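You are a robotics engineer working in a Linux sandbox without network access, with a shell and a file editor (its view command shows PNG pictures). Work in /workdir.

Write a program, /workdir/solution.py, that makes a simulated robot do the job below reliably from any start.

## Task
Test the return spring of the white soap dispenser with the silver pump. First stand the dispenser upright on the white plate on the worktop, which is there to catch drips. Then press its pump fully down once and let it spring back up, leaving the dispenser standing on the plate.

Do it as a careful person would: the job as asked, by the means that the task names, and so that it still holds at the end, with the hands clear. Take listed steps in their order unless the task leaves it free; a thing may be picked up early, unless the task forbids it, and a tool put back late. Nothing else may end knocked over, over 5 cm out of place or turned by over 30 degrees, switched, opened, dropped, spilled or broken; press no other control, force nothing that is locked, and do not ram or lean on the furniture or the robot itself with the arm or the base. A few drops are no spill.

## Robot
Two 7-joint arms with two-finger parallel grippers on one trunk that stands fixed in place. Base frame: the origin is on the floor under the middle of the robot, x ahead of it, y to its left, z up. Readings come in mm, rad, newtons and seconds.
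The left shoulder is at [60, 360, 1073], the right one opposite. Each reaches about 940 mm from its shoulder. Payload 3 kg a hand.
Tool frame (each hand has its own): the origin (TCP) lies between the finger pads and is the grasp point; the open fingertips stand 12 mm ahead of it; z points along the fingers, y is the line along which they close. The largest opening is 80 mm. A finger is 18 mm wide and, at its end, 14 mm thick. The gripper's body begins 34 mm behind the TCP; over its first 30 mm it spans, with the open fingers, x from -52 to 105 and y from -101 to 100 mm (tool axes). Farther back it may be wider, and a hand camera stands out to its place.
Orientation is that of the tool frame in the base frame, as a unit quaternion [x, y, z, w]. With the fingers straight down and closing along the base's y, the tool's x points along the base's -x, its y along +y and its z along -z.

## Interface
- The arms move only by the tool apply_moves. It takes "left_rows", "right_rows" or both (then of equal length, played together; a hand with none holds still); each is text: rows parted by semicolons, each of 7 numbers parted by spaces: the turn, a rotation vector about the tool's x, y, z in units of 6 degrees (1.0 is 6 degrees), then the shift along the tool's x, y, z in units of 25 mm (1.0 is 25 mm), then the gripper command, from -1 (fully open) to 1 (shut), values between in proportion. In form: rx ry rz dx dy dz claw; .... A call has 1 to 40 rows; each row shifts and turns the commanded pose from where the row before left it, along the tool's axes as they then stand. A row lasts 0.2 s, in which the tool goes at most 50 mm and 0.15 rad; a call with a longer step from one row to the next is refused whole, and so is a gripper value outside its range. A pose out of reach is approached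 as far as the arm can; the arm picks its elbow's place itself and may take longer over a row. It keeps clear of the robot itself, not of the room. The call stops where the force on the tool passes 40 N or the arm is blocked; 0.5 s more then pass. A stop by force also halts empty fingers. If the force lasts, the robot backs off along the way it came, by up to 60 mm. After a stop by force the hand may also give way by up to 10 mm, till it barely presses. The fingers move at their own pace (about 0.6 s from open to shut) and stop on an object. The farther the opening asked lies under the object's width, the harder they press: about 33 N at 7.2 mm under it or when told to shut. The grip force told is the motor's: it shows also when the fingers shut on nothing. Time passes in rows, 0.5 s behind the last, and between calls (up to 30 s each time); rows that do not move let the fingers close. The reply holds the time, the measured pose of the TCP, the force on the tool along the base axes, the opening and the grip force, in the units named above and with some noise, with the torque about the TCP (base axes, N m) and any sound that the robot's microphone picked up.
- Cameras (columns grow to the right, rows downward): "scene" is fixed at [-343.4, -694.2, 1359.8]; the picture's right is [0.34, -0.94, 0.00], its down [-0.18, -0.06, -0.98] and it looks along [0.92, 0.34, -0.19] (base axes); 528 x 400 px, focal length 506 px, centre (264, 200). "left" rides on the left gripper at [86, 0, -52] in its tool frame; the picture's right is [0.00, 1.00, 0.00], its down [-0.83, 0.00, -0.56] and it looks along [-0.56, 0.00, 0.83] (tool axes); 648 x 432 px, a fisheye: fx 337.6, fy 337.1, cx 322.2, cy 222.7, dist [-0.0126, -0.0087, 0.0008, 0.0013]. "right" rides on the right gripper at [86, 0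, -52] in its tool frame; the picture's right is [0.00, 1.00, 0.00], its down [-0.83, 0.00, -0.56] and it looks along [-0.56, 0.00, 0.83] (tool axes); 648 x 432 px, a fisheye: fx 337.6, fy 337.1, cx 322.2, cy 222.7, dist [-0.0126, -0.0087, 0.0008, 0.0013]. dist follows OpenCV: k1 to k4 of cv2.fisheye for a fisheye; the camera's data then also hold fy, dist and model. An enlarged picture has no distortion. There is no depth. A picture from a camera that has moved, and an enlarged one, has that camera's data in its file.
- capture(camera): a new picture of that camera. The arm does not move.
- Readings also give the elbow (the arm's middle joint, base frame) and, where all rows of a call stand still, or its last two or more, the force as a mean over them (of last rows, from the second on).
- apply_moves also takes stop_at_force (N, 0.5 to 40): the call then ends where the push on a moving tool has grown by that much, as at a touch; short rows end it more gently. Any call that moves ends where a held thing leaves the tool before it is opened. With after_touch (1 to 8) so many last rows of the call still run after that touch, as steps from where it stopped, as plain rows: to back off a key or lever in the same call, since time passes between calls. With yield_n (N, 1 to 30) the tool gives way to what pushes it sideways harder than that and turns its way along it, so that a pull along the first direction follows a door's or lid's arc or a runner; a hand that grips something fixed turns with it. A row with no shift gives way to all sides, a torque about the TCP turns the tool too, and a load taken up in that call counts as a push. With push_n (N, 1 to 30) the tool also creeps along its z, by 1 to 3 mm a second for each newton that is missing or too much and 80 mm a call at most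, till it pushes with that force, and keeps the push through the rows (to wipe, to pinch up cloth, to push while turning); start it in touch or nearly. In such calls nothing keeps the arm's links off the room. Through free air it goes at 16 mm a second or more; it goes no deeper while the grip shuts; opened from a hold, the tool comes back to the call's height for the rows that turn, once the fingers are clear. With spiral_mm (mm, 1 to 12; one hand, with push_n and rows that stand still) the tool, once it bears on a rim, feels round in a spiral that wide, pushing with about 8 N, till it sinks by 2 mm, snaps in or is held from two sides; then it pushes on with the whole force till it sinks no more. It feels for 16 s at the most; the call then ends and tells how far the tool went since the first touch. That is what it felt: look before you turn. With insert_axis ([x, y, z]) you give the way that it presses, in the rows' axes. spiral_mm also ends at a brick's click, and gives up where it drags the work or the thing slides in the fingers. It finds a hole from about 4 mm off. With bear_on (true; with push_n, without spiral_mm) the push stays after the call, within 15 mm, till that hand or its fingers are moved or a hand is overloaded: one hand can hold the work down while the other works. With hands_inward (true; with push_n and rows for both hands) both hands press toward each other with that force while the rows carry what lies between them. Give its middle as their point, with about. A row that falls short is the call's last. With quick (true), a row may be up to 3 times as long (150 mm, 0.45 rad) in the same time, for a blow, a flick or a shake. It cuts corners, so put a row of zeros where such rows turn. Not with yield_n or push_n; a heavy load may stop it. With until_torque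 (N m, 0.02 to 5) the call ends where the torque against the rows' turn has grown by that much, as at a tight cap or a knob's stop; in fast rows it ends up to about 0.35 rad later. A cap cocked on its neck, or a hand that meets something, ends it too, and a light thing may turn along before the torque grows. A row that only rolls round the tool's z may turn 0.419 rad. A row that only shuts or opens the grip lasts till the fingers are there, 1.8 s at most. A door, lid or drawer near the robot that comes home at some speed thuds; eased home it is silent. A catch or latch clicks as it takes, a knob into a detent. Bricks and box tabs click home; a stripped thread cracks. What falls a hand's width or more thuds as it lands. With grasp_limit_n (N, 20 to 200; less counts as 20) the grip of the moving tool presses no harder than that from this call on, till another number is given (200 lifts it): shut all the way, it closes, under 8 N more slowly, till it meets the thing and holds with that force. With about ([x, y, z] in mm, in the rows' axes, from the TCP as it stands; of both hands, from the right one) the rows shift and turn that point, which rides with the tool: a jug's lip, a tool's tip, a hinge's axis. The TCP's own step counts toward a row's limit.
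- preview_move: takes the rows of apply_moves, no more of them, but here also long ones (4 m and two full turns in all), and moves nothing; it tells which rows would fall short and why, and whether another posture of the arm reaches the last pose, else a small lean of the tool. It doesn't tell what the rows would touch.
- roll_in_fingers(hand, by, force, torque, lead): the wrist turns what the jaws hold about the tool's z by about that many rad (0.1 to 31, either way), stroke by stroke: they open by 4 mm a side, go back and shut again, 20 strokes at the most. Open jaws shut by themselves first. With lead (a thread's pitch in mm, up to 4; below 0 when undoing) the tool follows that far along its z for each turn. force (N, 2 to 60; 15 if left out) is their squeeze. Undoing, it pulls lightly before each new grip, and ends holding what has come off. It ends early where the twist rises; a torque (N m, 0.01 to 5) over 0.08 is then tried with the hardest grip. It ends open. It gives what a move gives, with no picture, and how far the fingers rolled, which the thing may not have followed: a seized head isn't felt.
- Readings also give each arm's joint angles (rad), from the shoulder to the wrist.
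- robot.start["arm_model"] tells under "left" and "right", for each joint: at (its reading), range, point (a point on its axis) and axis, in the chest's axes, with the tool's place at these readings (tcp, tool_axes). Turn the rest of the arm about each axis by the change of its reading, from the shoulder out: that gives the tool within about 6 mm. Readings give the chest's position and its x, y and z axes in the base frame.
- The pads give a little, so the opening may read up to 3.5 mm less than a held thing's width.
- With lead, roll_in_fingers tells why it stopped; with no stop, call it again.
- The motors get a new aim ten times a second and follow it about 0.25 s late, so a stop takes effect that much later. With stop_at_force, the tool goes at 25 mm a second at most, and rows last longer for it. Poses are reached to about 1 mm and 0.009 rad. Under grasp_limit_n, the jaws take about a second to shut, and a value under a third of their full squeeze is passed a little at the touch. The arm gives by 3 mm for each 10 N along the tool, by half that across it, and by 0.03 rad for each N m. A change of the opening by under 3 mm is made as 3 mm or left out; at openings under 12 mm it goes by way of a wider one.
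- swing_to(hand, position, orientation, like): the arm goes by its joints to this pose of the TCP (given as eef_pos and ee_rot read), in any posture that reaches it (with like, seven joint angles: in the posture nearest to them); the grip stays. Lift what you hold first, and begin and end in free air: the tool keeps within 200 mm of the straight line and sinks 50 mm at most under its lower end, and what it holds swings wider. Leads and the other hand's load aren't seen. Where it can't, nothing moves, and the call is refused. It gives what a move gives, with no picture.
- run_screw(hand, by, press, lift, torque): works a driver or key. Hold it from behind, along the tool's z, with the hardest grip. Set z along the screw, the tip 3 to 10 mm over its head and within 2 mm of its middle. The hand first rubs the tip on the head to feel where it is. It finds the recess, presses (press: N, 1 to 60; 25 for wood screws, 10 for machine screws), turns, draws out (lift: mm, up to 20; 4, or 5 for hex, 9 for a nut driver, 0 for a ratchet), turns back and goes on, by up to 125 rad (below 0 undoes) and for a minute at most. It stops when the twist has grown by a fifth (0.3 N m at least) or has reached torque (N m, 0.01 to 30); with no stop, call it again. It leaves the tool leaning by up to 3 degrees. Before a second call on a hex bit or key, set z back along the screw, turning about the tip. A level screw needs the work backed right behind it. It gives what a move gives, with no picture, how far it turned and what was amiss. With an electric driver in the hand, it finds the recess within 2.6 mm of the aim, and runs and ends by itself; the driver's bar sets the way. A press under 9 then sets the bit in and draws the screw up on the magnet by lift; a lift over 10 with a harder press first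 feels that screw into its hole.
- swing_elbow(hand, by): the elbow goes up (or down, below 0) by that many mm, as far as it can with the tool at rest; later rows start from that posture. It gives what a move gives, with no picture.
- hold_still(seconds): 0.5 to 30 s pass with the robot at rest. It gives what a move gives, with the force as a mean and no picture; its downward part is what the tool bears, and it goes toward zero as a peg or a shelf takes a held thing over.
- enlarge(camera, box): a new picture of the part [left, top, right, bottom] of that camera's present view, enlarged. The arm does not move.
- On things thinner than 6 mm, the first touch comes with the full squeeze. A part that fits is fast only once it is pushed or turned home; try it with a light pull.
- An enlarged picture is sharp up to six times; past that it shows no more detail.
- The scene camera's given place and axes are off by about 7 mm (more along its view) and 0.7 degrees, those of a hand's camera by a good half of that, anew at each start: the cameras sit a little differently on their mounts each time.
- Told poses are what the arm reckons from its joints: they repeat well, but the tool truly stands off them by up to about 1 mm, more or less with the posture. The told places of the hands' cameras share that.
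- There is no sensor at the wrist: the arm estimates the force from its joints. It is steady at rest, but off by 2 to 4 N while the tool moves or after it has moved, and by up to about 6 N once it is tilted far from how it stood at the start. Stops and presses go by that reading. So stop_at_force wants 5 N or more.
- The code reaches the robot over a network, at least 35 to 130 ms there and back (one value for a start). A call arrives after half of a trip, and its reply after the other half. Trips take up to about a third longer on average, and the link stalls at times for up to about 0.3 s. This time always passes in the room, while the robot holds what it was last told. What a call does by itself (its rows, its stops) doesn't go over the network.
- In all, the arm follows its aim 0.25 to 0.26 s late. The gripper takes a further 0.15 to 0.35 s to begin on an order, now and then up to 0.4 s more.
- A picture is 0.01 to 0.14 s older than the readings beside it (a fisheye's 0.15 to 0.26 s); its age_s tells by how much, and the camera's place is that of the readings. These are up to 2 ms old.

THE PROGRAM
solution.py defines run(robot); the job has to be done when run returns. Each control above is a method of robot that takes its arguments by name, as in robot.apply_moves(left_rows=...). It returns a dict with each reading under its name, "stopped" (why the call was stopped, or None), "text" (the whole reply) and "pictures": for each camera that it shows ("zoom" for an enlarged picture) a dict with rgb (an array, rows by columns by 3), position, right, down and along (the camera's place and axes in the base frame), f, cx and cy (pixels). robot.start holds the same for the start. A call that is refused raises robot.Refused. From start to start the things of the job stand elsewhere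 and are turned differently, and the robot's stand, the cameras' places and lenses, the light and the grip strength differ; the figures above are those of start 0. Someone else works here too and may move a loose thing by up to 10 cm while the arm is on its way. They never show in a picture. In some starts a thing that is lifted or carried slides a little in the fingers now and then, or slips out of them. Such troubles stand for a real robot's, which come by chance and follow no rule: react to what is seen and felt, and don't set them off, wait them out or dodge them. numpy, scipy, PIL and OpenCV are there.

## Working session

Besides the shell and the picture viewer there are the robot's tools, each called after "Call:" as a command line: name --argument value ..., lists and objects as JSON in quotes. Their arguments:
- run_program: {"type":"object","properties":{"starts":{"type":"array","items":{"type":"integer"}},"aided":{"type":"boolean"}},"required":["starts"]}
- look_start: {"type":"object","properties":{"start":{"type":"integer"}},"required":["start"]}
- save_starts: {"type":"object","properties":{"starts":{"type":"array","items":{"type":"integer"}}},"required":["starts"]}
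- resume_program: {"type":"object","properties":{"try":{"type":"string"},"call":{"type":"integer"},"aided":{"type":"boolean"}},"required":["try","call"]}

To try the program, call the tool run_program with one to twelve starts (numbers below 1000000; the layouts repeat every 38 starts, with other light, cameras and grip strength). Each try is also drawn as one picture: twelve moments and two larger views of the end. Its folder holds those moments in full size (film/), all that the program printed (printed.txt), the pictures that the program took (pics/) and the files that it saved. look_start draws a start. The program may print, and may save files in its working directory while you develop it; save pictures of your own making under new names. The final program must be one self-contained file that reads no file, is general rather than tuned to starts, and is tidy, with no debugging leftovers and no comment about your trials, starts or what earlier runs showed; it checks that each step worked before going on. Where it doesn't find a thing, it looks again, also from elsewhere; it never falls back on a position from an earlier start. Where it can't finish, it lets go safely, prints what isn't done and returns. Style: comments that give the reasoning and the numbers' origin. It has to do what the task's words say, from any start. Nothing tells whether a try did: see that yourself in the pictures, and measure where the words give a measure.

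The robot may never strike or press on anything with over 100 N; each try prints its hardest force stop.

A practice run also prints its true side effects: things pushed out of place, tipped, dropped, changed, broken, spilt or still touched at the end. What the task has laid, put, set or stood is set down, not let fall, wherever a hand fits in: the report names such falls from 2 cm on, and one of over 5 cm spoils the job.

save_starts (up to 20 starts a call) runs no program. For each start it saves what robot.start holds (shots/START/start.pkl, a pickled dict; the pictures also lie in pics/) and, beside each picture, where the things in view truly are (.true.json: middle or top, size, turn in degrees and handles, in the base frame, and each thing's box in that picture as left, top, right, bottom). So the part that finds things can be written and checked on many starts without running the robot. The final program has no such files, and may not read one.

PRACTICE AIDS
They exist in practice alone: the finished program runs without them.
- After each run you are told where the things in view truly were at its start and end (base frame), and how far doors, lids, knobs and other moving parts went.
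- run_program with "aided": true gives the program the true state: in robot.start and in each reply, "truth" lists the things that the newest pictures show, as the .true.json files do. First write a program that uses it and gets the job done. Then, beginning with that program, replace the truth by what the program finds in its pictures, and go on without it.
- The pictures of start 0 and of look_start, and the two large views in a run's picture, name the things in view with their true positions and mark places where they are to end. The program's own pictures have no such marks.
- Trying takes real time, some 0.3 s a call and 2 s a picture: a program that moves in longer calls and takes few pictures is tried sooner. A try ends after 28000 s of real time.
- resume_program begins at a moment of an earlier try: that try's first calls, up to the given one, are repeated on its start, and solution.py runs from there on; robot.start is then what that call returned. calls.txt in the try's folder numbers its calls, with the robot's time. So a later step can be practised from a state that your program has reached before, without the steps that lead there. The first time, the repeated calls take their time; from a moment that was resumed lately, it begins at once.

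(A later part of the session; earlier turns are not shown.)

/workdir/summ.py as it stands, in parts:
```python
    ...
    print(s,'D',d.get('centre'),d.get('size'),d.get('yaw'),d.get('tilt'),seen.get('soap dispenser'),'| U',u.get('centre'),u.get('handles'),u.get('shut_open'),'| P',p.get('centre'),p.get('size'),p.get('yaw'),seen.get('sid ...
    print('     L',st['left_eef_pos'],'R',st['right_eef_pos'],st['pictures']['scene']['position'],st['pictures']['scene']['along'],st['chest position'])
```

View /workdir/pics/m_left.png

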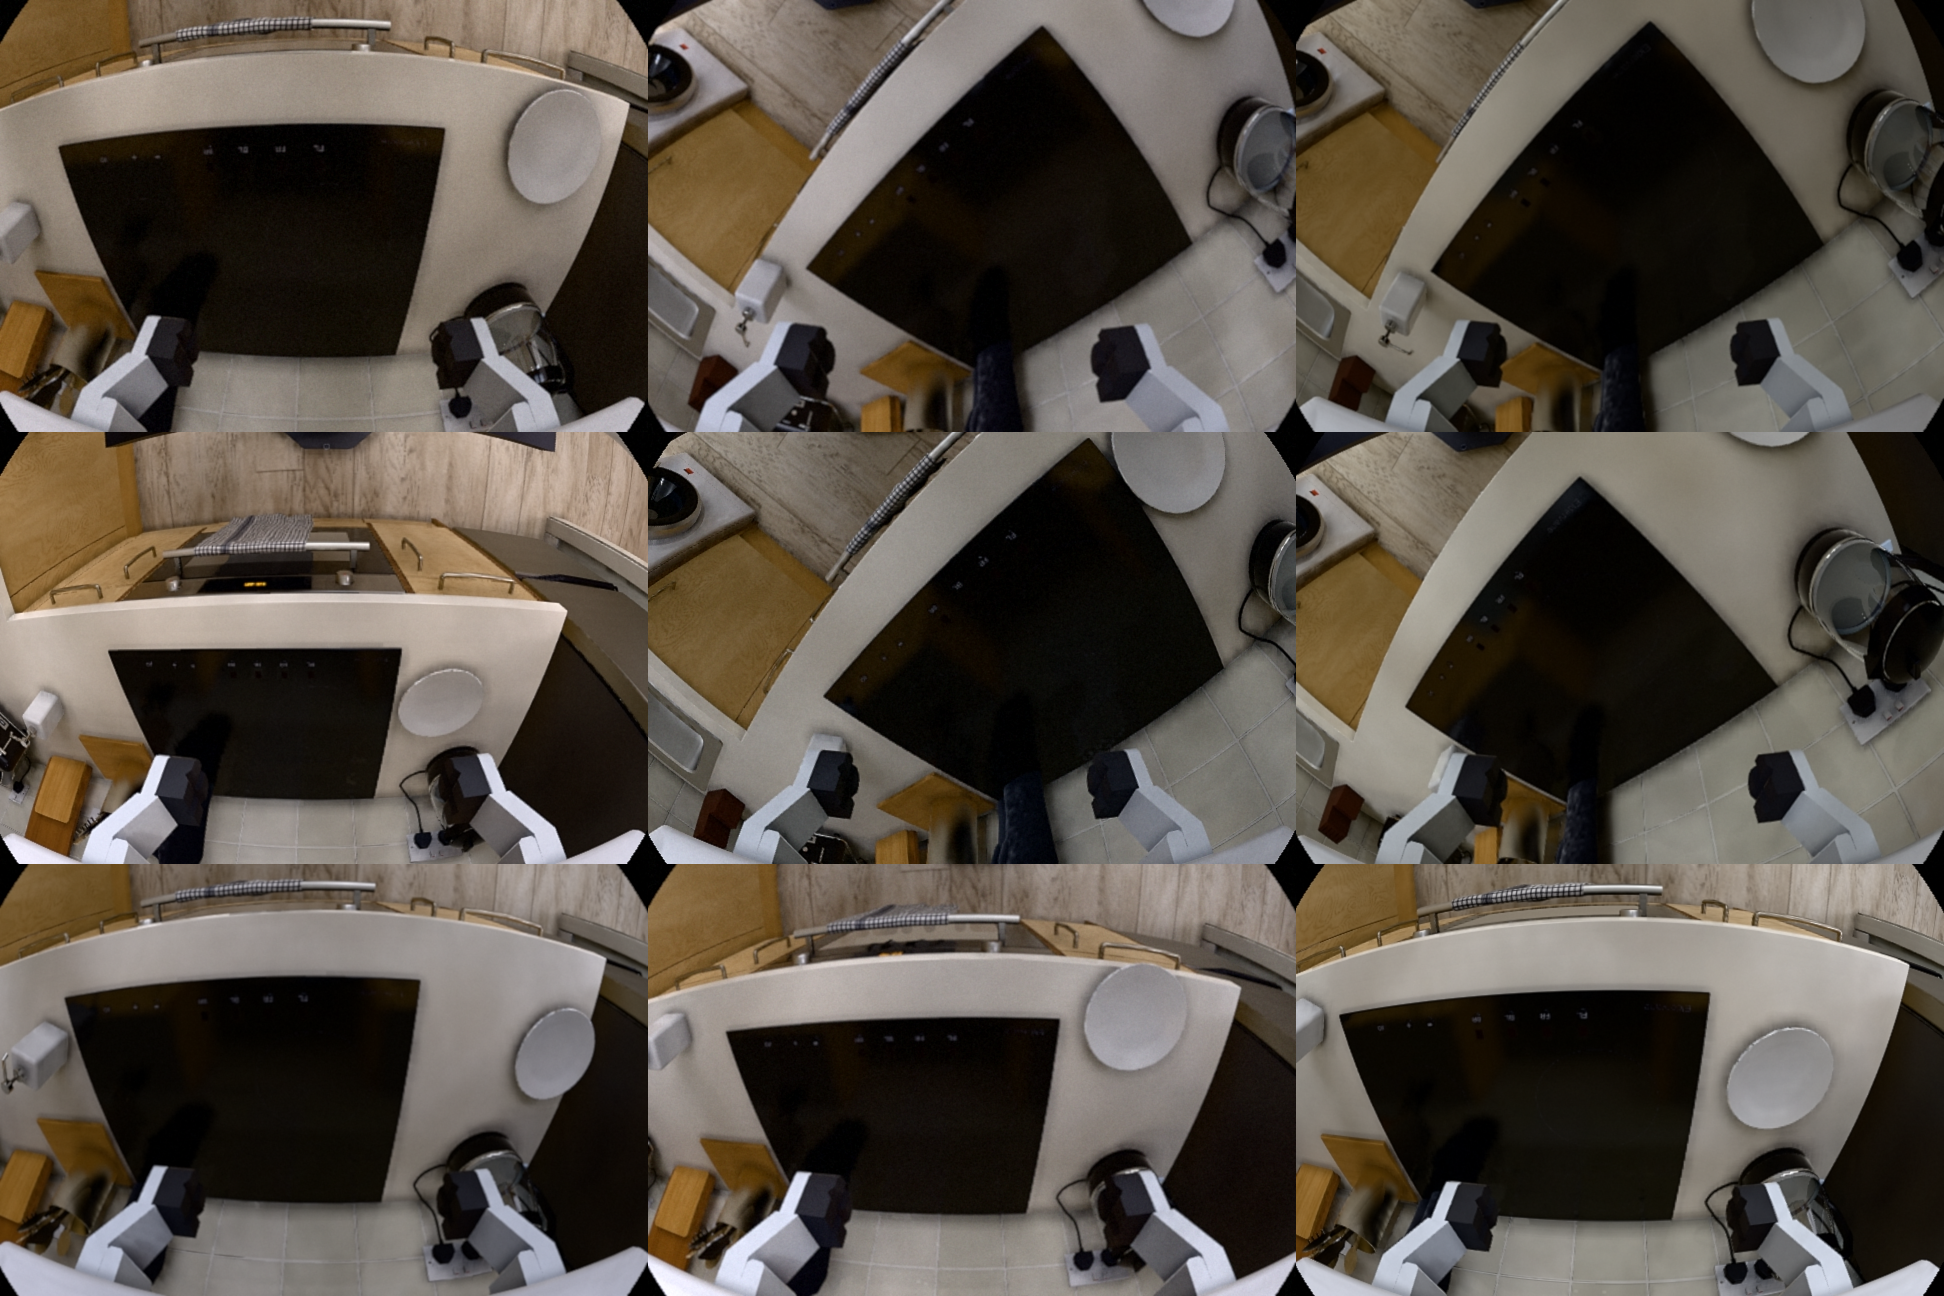

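View /workdir/pics/m_right.png

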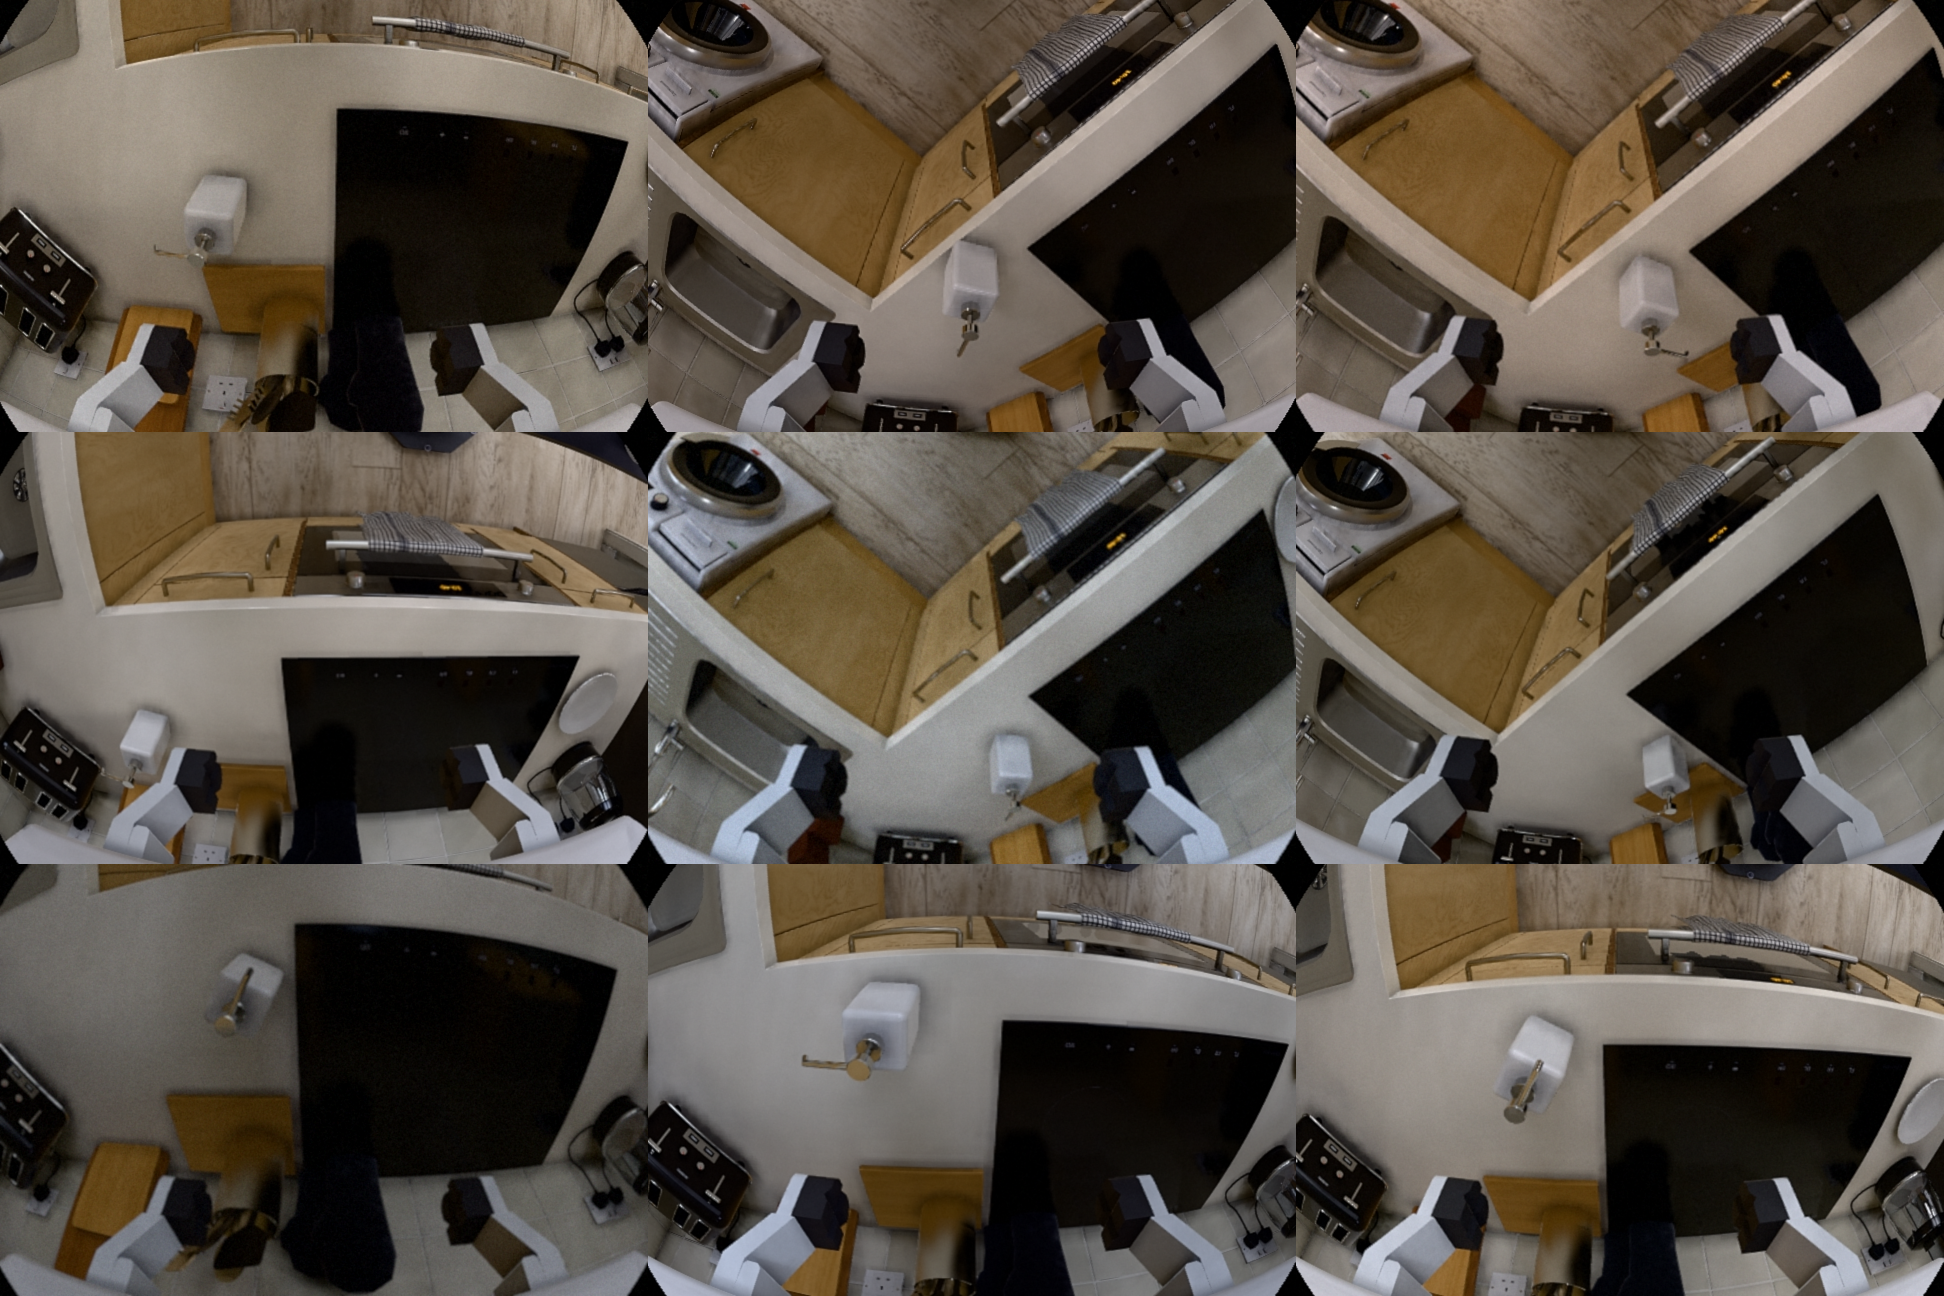

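```bash
cd /workdir; python3 - <<'E'
import json
for s in (10,13,22):
    T={}
    for c in('scene','left','right'):
        for t in json.load(open(f'shots/{s}/pics/000_{c}.true.json'))['things']: T[t['name']]=t
    for n,t in T.items():
        if 'soap' in n or 'plate' in n: continue
        t.pop('box',None); print(s,t)
E
mkdir -p dev; cat > dev/geo.py <<'E'
import numpy as np, cv2, pickle, json
def load(s):
    st=pickle.load(open(f'/workdir/shots/{s}/start.pkl','rb'))
    T={}
    for c in('scene','left','right'):
        for t in json.load(open(f'/workdir/shots/{s}/pics/000_{c}.true.json'))['things']: T[t['name']]=t
    return st,T
def loadpic(path):
    p=json.load(open(path.replace('.png','.json')))
    p={k:(np.array(v) if isinstance(v,list) else v) for k,v in p.items()}
    p['rgb']=cv2.imread(path)[:,:,::-1].copy()
    return p
def project(p,X):
    X=np.asarray(X,float)-p['position']
    x,y,z=X@p['right'],X@p['down'],X@p['along']
    if p.get('model')=='fisheye':
        r=np.hypot(x,y)+1e-9; t=np.arctan2(r,z); k=p['dist']; t2=t*t
        s=t*(1+t2*(k[0]+t2*(k[1]+t2*(k[2]+t2*k[3]))))/r
        return np.stack([p['f']*x*s+p['cx'],p['fy']*y*s+p['cy']],-1)
    z=np.maximum(z,1e-3)
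    return np.stack([p['f']*x/z+p['cx'],p.get('fy',p['f'])*y/z+p['cy']],-1)
def ray(p,uv):
    uv=np.asarray(uv,float)
    a=(uv[...,0]-p['cx'])/p['f']; b=(uv[...,1]-p['cy'])/p.get('fy',p['f'])
    if p.get('model')=='fisheye':
        td=np.hypot(a,b)+1e-12; t=td.copy(); k=p['dist']
        for _ in range(8):
            t2=t*t; t=td/(1+t2*(k[0]+t2*(k[1]+t2*(k[2]+t2*k[3]))))
        x,y,z=a/td*np.sin(t),b/td*np.sin(t),np.cos(t)
    else: x,y,z=a,b,np.ones_like(a)
    d=x[...,None]*p['right']+y[...,None]*p['down']+z[...,None]*p['along']
    return d/np.linalg.norm(d,axis=-1,keepdims=True)
def onplane(p,uv,z):
    d=ray(p,uv); return p['position']+d*((z-p['position'][2])/d[...,2])[...,None]
def ortho(p,x0,x1,y0,y1,z,res=2):
    xs=np.arange(x1,x0,-res); ys=np.arange(y1,y0,-res)
    X=np.stack(np.broadcast_arrays(xs[:,None],ys[None,:],z),-1)
    uv=project(p,X).astype(np.float32)
    return cv2.remap(p['rgb'],uv[...,0],uv[...,1],cv2.INTER_LINEAR)
E
python3 - <<'E'
import sys; sys.path.insert(0,'/workdir/dev')
from geo import *
st,T=load(1)
ims=[]
for c in('left','right'):
    o=ortho(st['pictures'][c],300,1200,-1200,700,912,1.25).copy()
    for x in range(300,1200,100):
        r=int((1200-x)/1.25); cv2.line(o,(0,r),(o.shape[1],r),(0,255,0),1) if 0 else cv2.putText(o,'-%d'%x,(0,r+4),0,.45,(0,255,0))
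    for y in range(-1200,700,100):
        r=int((700-y)/1.25); cv2.putText(o,'|%d'%y,(r-2,14),0,.45,(0,255,0))
    for x in range(300,1200,100):
        for y in range(-1200,700,100): cv2.circle(o,(int((700-y)/1.25),int((1200-x)/1.25)),2,(0,255,0),-1)
    ims.append(o)
cv2.imwrite('/workdir/pics/o.png',np.vstack(ims)[:,:,::-1])
E
```

```text
10 {'name': 'kettle lid', 'centre': [445.0, 898.0, 1138.0], 'handles': [[459.0, 879.0, 1156.0]], 'moves': 'turns', 'axis': [-0.8, -0.6, 0.0], 'pivot': [412.0, 943.0, 1139.0], 'now': -0.0, 'shut_open': [0.0, 80.0]}
10 {'name': 'tea cupboard door', 'centre': [330.0, 749.0, 1703.0], 'handles': [[367.0, 650.0, 1485.0]], 'moves': 'turns', 'axis': [0.0, 0.0, -1.0], 'pivot': [220.0, 846.0, 1360.0], 'now': 0.0, 'shut_open': [0.0, 102.0]}
10 {'name': 'front left ring key', 'centre': [465.0, 397.0, 916.0], 'handles': [[465.0, 397.0, 917.0]], 'moves': 'slides', 'axis': [0.0, 0.0, -1.0], 'now': -0.0, 'shut_open': [0.0, 2.0]}
13 {'name': 'front left ring key', 'centre': [560.0, 2.0, 916.0], 'handles': [[560.0, 2.0, 917.0]], 'moves': 'slides', 'axis': [0.0, 0.0, -1.0], 'now': -0.0, 'shut_open': [0.0, 2.0]}
13 {'name': 'front right ring key', 'centre': [560.0, -48.0, 916.0], 'handles': [[560.0, -48.0, 917.0]], 'moves': 'slides', 'axis': [0.0, 0.0, -1.0], 'now': -0.0, 'shut_open': [0.0, 2.0]}
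13 {'name': 'turner', 'centre': [912.0, -488.0, 1073.0], 'size': [304.0, 68.0, 12.0], 'yaw': -175.0, 'tilt': 110, 'foot_top_z': [927.0, 1220.0]}
13 {'name': 'hob power key', 'centre': [560.0, -328.0, 916.0], 'handles': [[560.0, -328.0, 917.0]], 'moves': 'slides', 'axis': [0.0, 0.0, -1.0], 'now': -0.0, 'shut_open': [0.0, 2.0]}
13 {'name': 'slotted spoon', 'centre': [910.0, -509.0, 1071.0], 'size': [314.0, 57.0, 12.0], 'yaw': -161.0, 'tilt': 115, 'foot_top_z': [924.0, 1218.0]}
13 {'name': 'back left ring key', 'centre': [560.0, -98.0, 916.0], 'handles': [[560.0, -98.0, 917.0]], 'moves': 'slides', 'axis': [0.0, 0.0, -1.0], 'now': -0.0, 'shut_open': [0.0, 2.0]}
13 {'name': 'wooden spoon', 'centre': [903.0, -499.0, 1076.0], 'size': [294.0, 44.0, 12.0], 'yaw': -93.0, 'tilt': 91, 'foot_top_z': [927.0, 1224.0]}
13 {'name': 'hob plus key', 'centre': [560.0, -268.0, 916.0], 'handles': [[560.0, -268.0, 917.0]], 'moves': 'slides', 'axis': [0.0, 0.0, -1.0], 'now': -0.0, 'shut_open': [0.0, 2.0]}
13 {'name': 'spice cupboard door', 'centre': [713.0, -579.0, 1703.0], 'handles': [[669.0, -490.0, 1485.0]], 'moves': 'turns', 'axis': [0.0, 0.0, 1.0], 'pivot': [704.0, -725.0, 1360.0], 'now': 0.0, 'shut_open': [0.0, 88.0]}
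13 {'name': 'back right ring key', 'centre': [560.0, -148.0, 916.0], 'handles': [[560.0, -148.0, 917.0]], 'moves': 'slides', 'axis': [0.0, 0.0, -1.0], 'now': -0.0, 'shut_open': [0.0, 2.0]}
13 {'name': 'hob minus key', 'centre': [560.0, -228.0, 916.0], 'handles': [[560.0, -228.0, 917.0]], 'moves': 'slides', 'axis': [0.0, 0.0, -1.0], 'now': -0.0, 'shut_open': [0.0, 2.0]}
13 {'name': 'left grease filter', 'centre': [779.0, 17.0, 1655.0], 'handles': [[643.0, 17.0, 1644.0]], 'moves': 'turns', 'axis': [0.0, -1.0, 0.0], 'pivot': [946.0, -118.0, 1654.0], 'now': 0.0, 'shut_open': [0.0, 75.0]}
22 {'name': 'front left ring key', 'centre': [560.0, 2.0, 916.0], 'handles': [[560.0, 2.0, 917.0]], 'moves': 'slides', 'axis': [0.0, 0.0, -1.0], 'now': -0.0, 'shut_open': [0.0, 2.0]}
22 {'name': 'front right ring key', 'centre': [560.0, -48.0, 916.0], 'handles': [[560.0, -48.0, 917.0]], 'moves': 'slides', 'axis': [0.0, 0.0, -1.0], 'now': -0.0, 'shut_open': [0.0, 2.0]}
22 {'name': 'back left ring key', 'centre': [560.0, -98.0, 916.0], 'handles': [[560.0, -98.0, 917.0]], 'moves': 'slides', 'axis': [0.0, 0.0, -1.0], 'now': -0.0, 'shut_open': [0.0, 2.0]}
22 {'name': 'back right ring key', 'centre': [560.0, -148.0, 916.0], 'handles': [[560.0, -148.0, 917.0]], 'moves': 'slides', 'axis': [0.0, 0.0, -1.0], 'now': -0.0, 'shut_open': [0.0, 2.0]}
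22 {'name': 'spice cupboard door', 'centre': [713.0, -580.0, 1703.0], 'handles': [[669.0, -490.0, 1485.0]], 'moves': 'turns', 'axis': [0.0, 0.0, 1.0], 'pivot': [704.0, -726.0, 1360.0], 'now': 0.0, 'shut_open': [0.0, 88.0]}
22 {'name': 'turner', 'centre': [912.0, -488.0, 1073.0], 'size': [304.0, 68.0, 12.0], 'yaw': -175.0, 'tilt': 110, 'foot_top_z': [927.0, 1220.0]}
22 {'name': 'hob minus key', 'centre': [560.0, -228.0, 916.0], 'handles': [[560.0, -228.0, 917.0]], 'moves': 'slides', 'axis': [0.0, 0.0, -1.0], 'now': -0.0, 'shut_open': [0.0, 2.0]}
22 {'name': 'slotted spoon', 'centre': [910.0, -510.0, 1071.0], 'size': [314.0, 57.0, 12.0], 'yaw': -161.0, 'tilt': 115, 'foot_top_z': [924.0, 1218.0]}
22 {'name': 'wooden spoon', 'centre': [903.0, -499.0, 1076.0], 'size': [294.0, 44.0, 12.0], 'yaw': -93.0, 'tilt': 91, 'foot_top_z': [927.0, 1224.0]}
22 {'name': 'hob power key', 'centre': [560.0, -328.0, 916.0], 'handles': [[560.0, -328.0, 917.0]], 'moves': 'slides', 'axis': [0.0, 0.0, -1.0], 'now': -0.0, 'shut_open': [0.0, 2.0]}
```

View /workdir/pics/o.png

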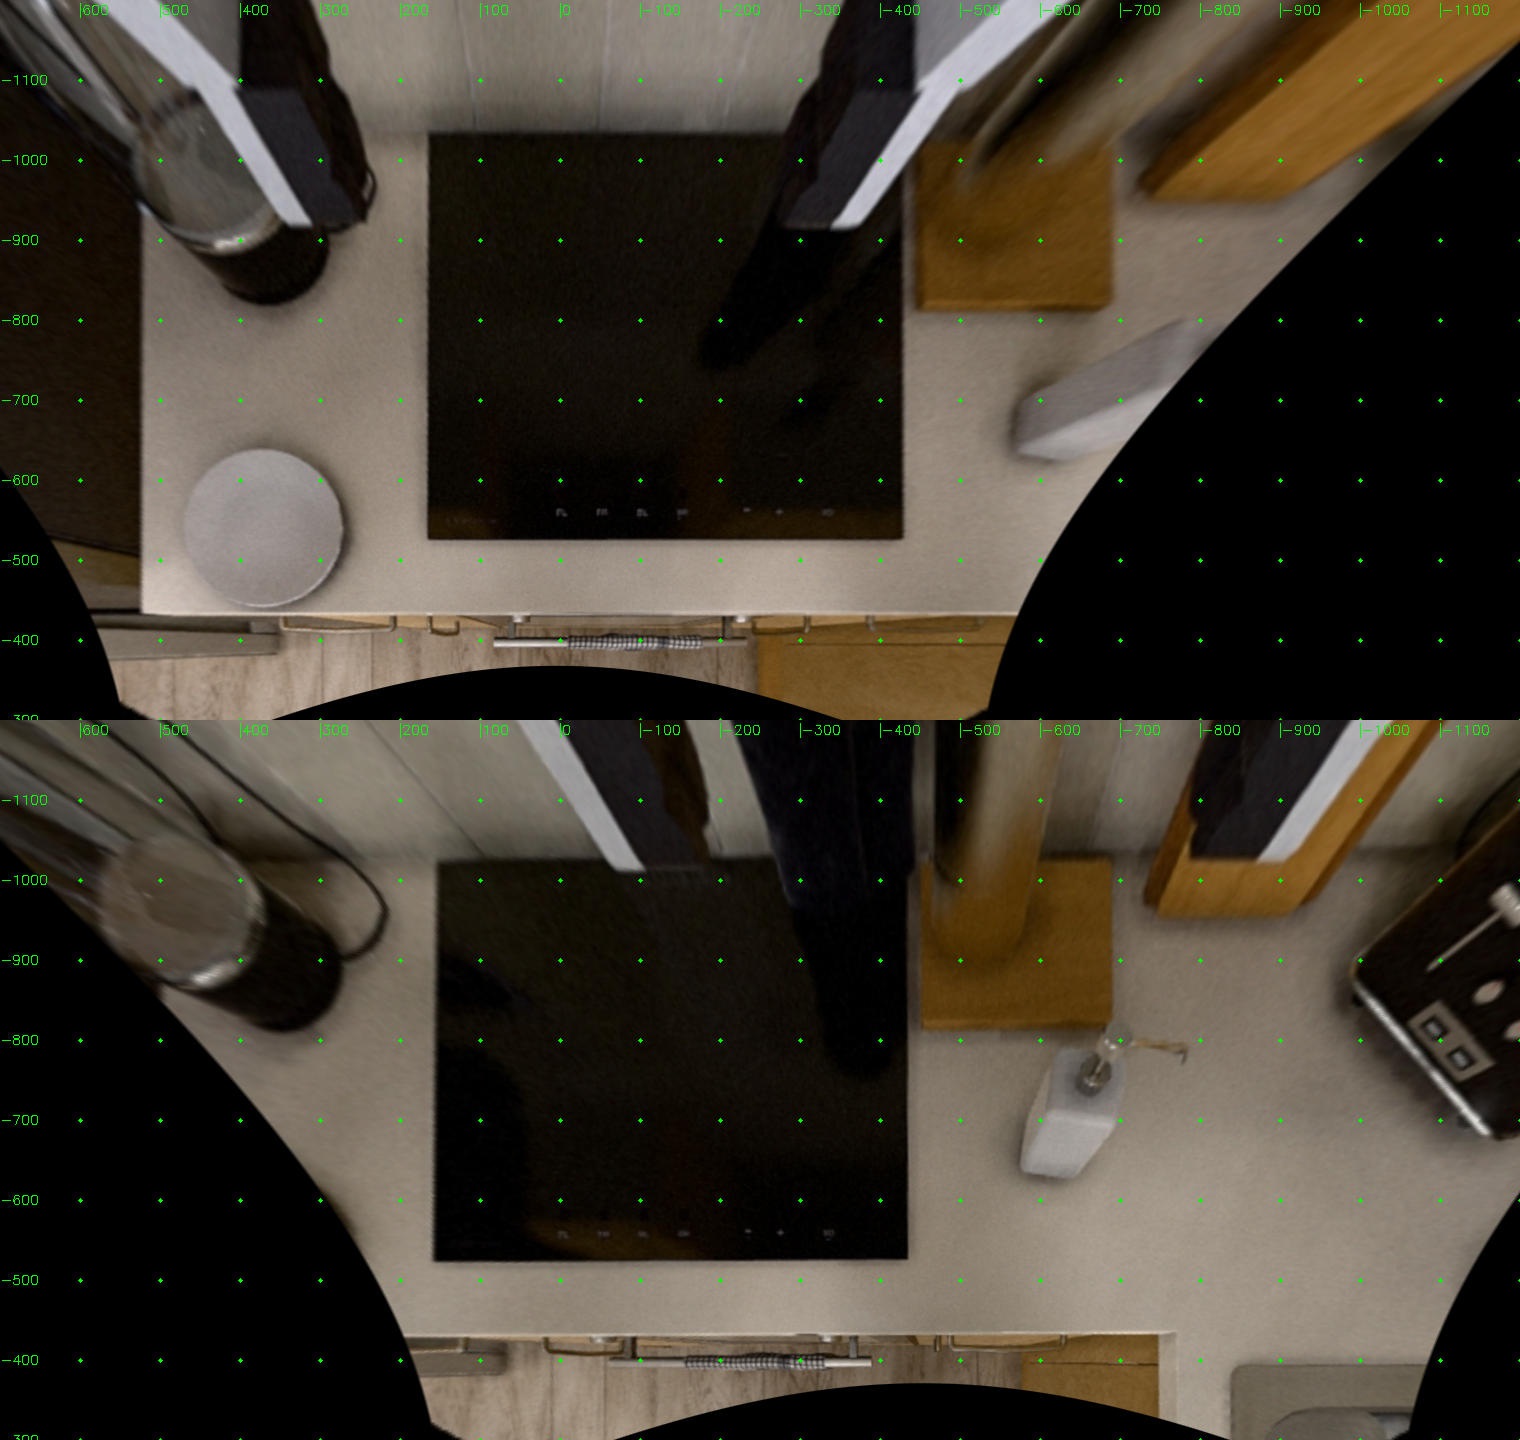

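```bash
cd /workdir; cat > solution.py <<'E'
import numpy as np
from scipy.spatial.transform import Rotation as Rot
def frame(az,tilt,up=True):
    z=np.array([np.cos(az)*np.cos(tilt),np.sin(az)*np.cos(tilt),-np.sin(tilt)])
    y=np.array([np.sin(az),-np.cos(az),0.])*(1 if up else -1)
    return np.column_stack([np.cross(y,z),y,z])
def run(robot):
    st={'r':robot.start}
    def pose(h): return np.array(st['r'][h+'_eef_pos']),Rot.from_quat(st['r'][h+'_ee_rot']).as_matrix()
    def move(h,p,R,g=-1):
        p0,R0=pose(h); w=Rot.from_matrix(R0.T@R).as_rotvec()
        n=int(max(1,np.ceil(np.linalg.norm(p-p0)/35),np.ceil(np.linalg.norm(w)/.12)))
        rows=[]
        for i in range(n):
            Ri=R0@Rot.from_rotvec(w*i/n).as_matrix()
            rows.append(' '.join('%.4f'%v for v in [*(w/n/np.radians(6)),*(Ri.T@(p-p0)/n/25),g]))
        st['r']=robot.apply_moves(**{h+'_rows':';'.join(rows)})
        p1,R1=pose(h); print('move',p,'->',p1,np.degrees(Rot.from_matrix(R.T@R1).as_rotvec()).round(2),st['r']['stopped'],list(st['r'].get('pictures',{})))
    T={t['name']:t for t in robot.start['truth']}
    D=np.array(T['soap dispenser']['centre']); print(robot.start['truth'])
    p,R=pose('right')
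    print(robot.preview_move(right_rows='0 0 1 1 0 0 -1;0 0 1 1 0 0 -1'))
    az=np.radians(-9)
    move('right',np.array([D[0]-130,D[1]+20,1130]),frame(az,np.radians(75),False))
    print(st['r']['text'])
    r=robot.capture(camera='right'); print(r.keys(), r['text'])
    move('right',np.array([D[0]-90,D[1]+14,1040]),frame(az,np.radians(45),False))
    r=robot.capture(camera='right')
    r=robot.enlarge(camera='right',box=[200,80,450,380]); print(r['text'],{k:v for k,v in r['pictures']['zoom'].items() if k!='rgb'},r['pictures']['zoom']['rgb'].shape)
    r=robot.enlarge(camera='scene',box=[410,200,510,300]); print(r['text'],{k:v for k,v in r['pictures']['zoom'].items() if k!='rgb'},r['pictures']['zoom']['rgb'].shape)
    r=robot.capture(camera='scene')
    r=robot.hold_still(seconds=1); print(r['text'])
    print({k:v for k,v in r.items() if k not in('pictures','text','truth')})
E
```

```text
(no output)
```

Call:
run_program --starts '[1]' --aided true

```text
start 1: the program ran to its end; ended at 6 s after 9 calls; force stops 0; side effects: none; picture: runs/003_start1/film.png
truly, at the start (base frame, mm): soap dispenser middle [665.0, -604.0, 974.0], turned -9.0 degrees; side plate middle [537.0, 362.0, 919.0], turned 171.0 degrees; soap pump middle [663.0, -616.0, 1067.0], slid to -0.0 (shut 0.0, open 13.0); front left ring key middle [560.0, 2.0, 916.0], slid to -0.0 (shut 0.0, open 2.0); front right ring key middle [560.0, -48.0, 916.0], slid to -0.0 (shut 0.0, open 2.0); back left ring key middle [560.0, -98.0, 916.0], slid to -0.0 (shut 0.0, open 2.0); back right ring key middle [560.0, -148.0, 916.0], slid to -0.0 (shut 0.0, open 2.0); hob minus key middle [560.0, -228.0, 916.0], slid to -0.0 (shut 0.0, open 2.0); hob power key middle [560.0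, -328.0, 916.0], slid to -0.0 (shut 0.0, open 2.0)
truly, at the end (base frame, mm): soap dispenser middle [665.0, -604.0, 974.0], turned -9.0 degrees; side plate middle [537.0, 362.0, 919.0], turned 171.0 degrees; soap pump middle [663.0, -616.0, 1067.0], slid to -0.0 (shut 0.0, open 13.0); cutlery drawer middle [657.0, -572.0, 793.0], slid to 0.0 (shut 0.0, open 404.0); hob power key middle [560.0, -328.0, 916.0], slid to -0.0 (shut 0.0, open 2.0); slotted spoon middle [910.0, -510.0, 1071.0], turned -161.0 degrees; wooden spoon middle [903.0, -499.0, 1076.0], turned -93.0 degrees; hob plus key middle [560.0, -268.0, 916.0], slid to -0.0 (shut 0.0, open 2.0); turner middle [912.0, -488.0, 1073.0], turned -175.0 degrees; pasta server middle [930.0, -544.0, 1065.0], turned -157.0 degrees; bamboo board middle [915.0, -560.0, 917.0], turned -90.0 degrees; front left ring key middle [560.0, 2.0, 916.0], slid to -0.0 (shut 0.0, open 2.0); wooden spatula middle [944.0, -546.0, 1072.0], turned -128.0 degrees; front right ring key middle [560.0, -48.0, 916.0], slid to -0.0 (shut 0.0, open 2.0); utensil pot middle [940.0, -512.0, 1013.0], turned -90.0 degrees; back left ring key middle [560.0, -98.0, 916.0], slid to -0.0 (shut 0.0, open 2.0)
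truly, parts that move: soap pump slides from 0 (shut) to 13 (open) mm: -0 at the start, -0 to -0 on the way, -0 at the end; front left ring key slides from 0 (shut) to 2 (open) mm: -0 at the start, -0 to -0 on the way, -0 at the end; front right ring key slides from 0 (shut) to 2 (open) mm: -0 at the start, -0 to -0 on the way, -0 at the end; back left ring key slides from 0 (shut) to 2 (open) mm: -0 at the start, -0 to -0 on the way, -0 at the end; back right ring key slides from 0 (shut) to 2 (open) mm: -0 at the start, -0 to -0 on the way, -0 at the end; hob minus key slides from 0 (shut) to 2 (open) mm: -0 at the start, -0 to -0 on the way, -0 at the end; hob power key slides from 0 (shut) to 2 (open) mm: -0 at the start, -0 to -0 on the way, -0 at the end; cutlery drawer slides from 0 (shut) to 404 (open) mm: 0 at the start, 0 to 0 on the way, 0 at the end
3.1]
chest axes: [[1.0, 0.0, 0.0001], [0.0, 1.0, -0.0002], [-0.0001, 0.0002, 1.0]]
dict_keys(['stopped', 'text', 'taken', 'truth', 'pictures']) taken
move [ 575. -590. 1040.] -> [ 574.8 -590.4 1040.2] [-0.02 -0.18 -0.3 ] None []
1.89 times; it has an f, cx and cy of its own {'position': array([ 479.3, -575.7, 1015. ]), 'right': array([ 0.1529,  0.9882, -0.0025]), 'down': array([ 0.1844, -0.0259,  0.9825]), 'along': array([ 0.9709, -0.1507, -0.1862]), 'f': 638.7, 'cx': 317.0, 'cy': 305.4, 'age_s': 0.186} (648, 648, 3)
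4.00 times; it has an f, cx and cy of its own {'position': array([-425.4, -402.8, 1498.1]), 'right': array([ 0.3264, -0.9452,  0.    ]), 'down': array([-0.2982, -0.103 , -0.9489]), 'along': array([ 0.897 ,  0.3097, -0.3155]), 'f': 1487.8, 'cx': -520.0, 'cy': 0.0, 'age_s': 0.036} (400, 528, 3)
time: 6.4
left_eef_pos: [484.9, 4.7, 1273.7]
left_ee_rot: [0.0, 1.0, 0.0, 0.0]
left_contact_force: [1.0, -1.1, -0.2]
left_mean force: [0.98, -1.09, -0.23]
left_wrist_torque: [0.02, 0.17, 0.04]
left_finger_gap: 80.0
left_finger_force: 0.1
left_joint angles: [0.567, 0.005, 0.131, 1.541, 0.0, 1.595, 0.696]
left_elbow: [125.1, 305.9, 1389.0]
right_eef_pos: [574.9, -590.2, 1039.8]
right_ee_rot: [0.071, 0.921, -0.031, 0.382]
right_contact_force: [-1.3, 0.3, -0.2]
right_mean force: [-1.46, 0.28, -0.15]
right_wrist_torque: [-0.04, -0.42, -0.06]
right_finger_gap: 80.0
right_finger_force: 0.0
right_joint angles: [0.298, -0.059, -0.597, 2.396, 1.388, 0.079, -1.513]
right_elbow: [120.9, -390.2, 1391.9]
chest position: [-0.0, -0.0, 1073.1]
chest axes: [[1.0, 0.0, 0.0], [0.0, 1.0, 0.0], [0.0, 0.0, 1.0]]
{'stopped': None, 'time': 6.4, 'left_eef_pos': [484.9, 4.7, 1273.7], 'left_ee_rot': [0.0, 1.0, 0.0, 0.0], 'left_contact_force': [1.0, -1.1, -0.2], 'left_mean force': [0.98, -1.09, -0.23], 'left_wrist_torque': [0.02, 0.17, 0.04], 'left_finger_gap': 80.0, 'left_finger_force': 0.1, 'left_joint angles': [0.567, 0.005, 0.131, 1.541, 0.0, 1.595, 0.696], 'left_elbow': [125.1, 305.9, 1389.0], 'right_eef_pos': [574.9, -590.2, 1039.8], 'right_ee_rot': [0.071, 0.921, -0.031, 0.382], 'right_contact_force': [-1.3, 0.3, -0.2], 'right_mean force': [-1.46, 0.28, -0.15], 'right_wrist_torque': [-0.04, -0.42, -0.06], 'right_finger_gap': 80.0, 'right_finger_force': 0.0, 'right_joint angles': [0.298, -0.059, -0.597, 2.396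, 1.388, 0.079, -1.513], 'right_elbow': [120.9, -390.2, 1391.9], 'chest position': [-0.0, -0.0, 1073.1], 'chest axes': [[1.0, 0.0, 0.0], [0.0, 1.0, 0.0], [0.0, 0.0, 1.0]]}
```

```bash
cd /workdir; ls runs/003_start1 runs/003_start1/*/; cat runs/003_start1/calls.txt; cut -c1-900 runs/003_start1/printed.txt | sed -n 2,6p; python3 -c "
from PIL import Image
import glob
fs=sorted(glob.glob('runs/003_start1/pics/*.png'))[-5:]
im=Image.new('RGB',(648*3,648+432))
for i,f in enumerate(fs): im.paste(Image.open(f),(648*(i%3),648*(i//3)))
im.save('pics/t.png')"
```

```text
runs/003_start1:
calls.txt
film
film.png
pics
printed.txt
solution.py

runs/003_start1/film/:
00_0s.png
01_0s.png
02_0s.png
03_5s.png
04_5s.png
05_5s.png
06_5s.png
07_5s.png
08_5s.png
09_6s.png
10_6s.png
11_6s.png

runs/003_start1/pics/:
000_left.json
000_left.png
000_right.json
000_right.png
000_scene.json
000_scene.png
003_right.json
003_right.png
005_right.json
005_right.png
006_zoom.json
006_zoom.png
007_zoom.json
007_zoom.png
008_scene.json
008_scene.png
1 0.1 s preview_move
2 2.1 s apply_moves
3 2.3 s capture
4 4.1 s apply_moves
5 4.3 s capture
6 4.4 s enlarge
7 4.6 s enlarge
8 4.7 s capture
9 6.4 s hold_still
{'stopped': None, 'text': 'every row is in reach', 'every row is in reach': '', 'truth': [{'name': 'soap dispenser', 'centre': [665.0, -604.0, 974.0], 'size': [72.0, 72.0, 128.0], 'yaw': -9.0, 'tilt': 0, 'foot_top_z': [910.0, 1038.0]}, {'name': 'side plate', 'centre': [537.0, 362.0, 919.0], 'size': [193.0, 183.0, 19.0], 'yaw': 171.0, 'tilt': 0, 'foot_top_z': [910.0, 929.0]}, {'name': 'soap pump', 'centre': [663.0, -616.0, 1067.0], 'handles': [[665.0, -604.0, 1076.0]], 'moves': 'slides', 'axis': [0.0, 0.0, -1.0], 'now': -0.0, 'shut_open': [0.0, 13.0]}, {'name': 'front left ring key', 'centre': [560.0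, 2.0, 916.0], 'handles': [[560.0, 2.0, 917.0]], 'moves': 'slides', 'axis': [0.0, 0.0, -1.0], 'now': -0.0, 'shut_open': [0.0, 2.0]}, {'name': 'front right ring key', 'centre': [560.0, -48.0, 916.0], 'handles': [[560.0, -48.0, 917.0]], 'moves': 'slides', 'axis': [0.0, 0.0, -1.0], 'now': -0.0, '
move [ 535. -584. 1130.] -> [ 534.5 -583.7 1130.4] [-0.02  0.01  0.03] None []
time: 2.1
left_eef_pos: [484.8, 5.0, 1273.8]
left_ee_rot: [0.0, 1.0, -0.001, 0.0]
```

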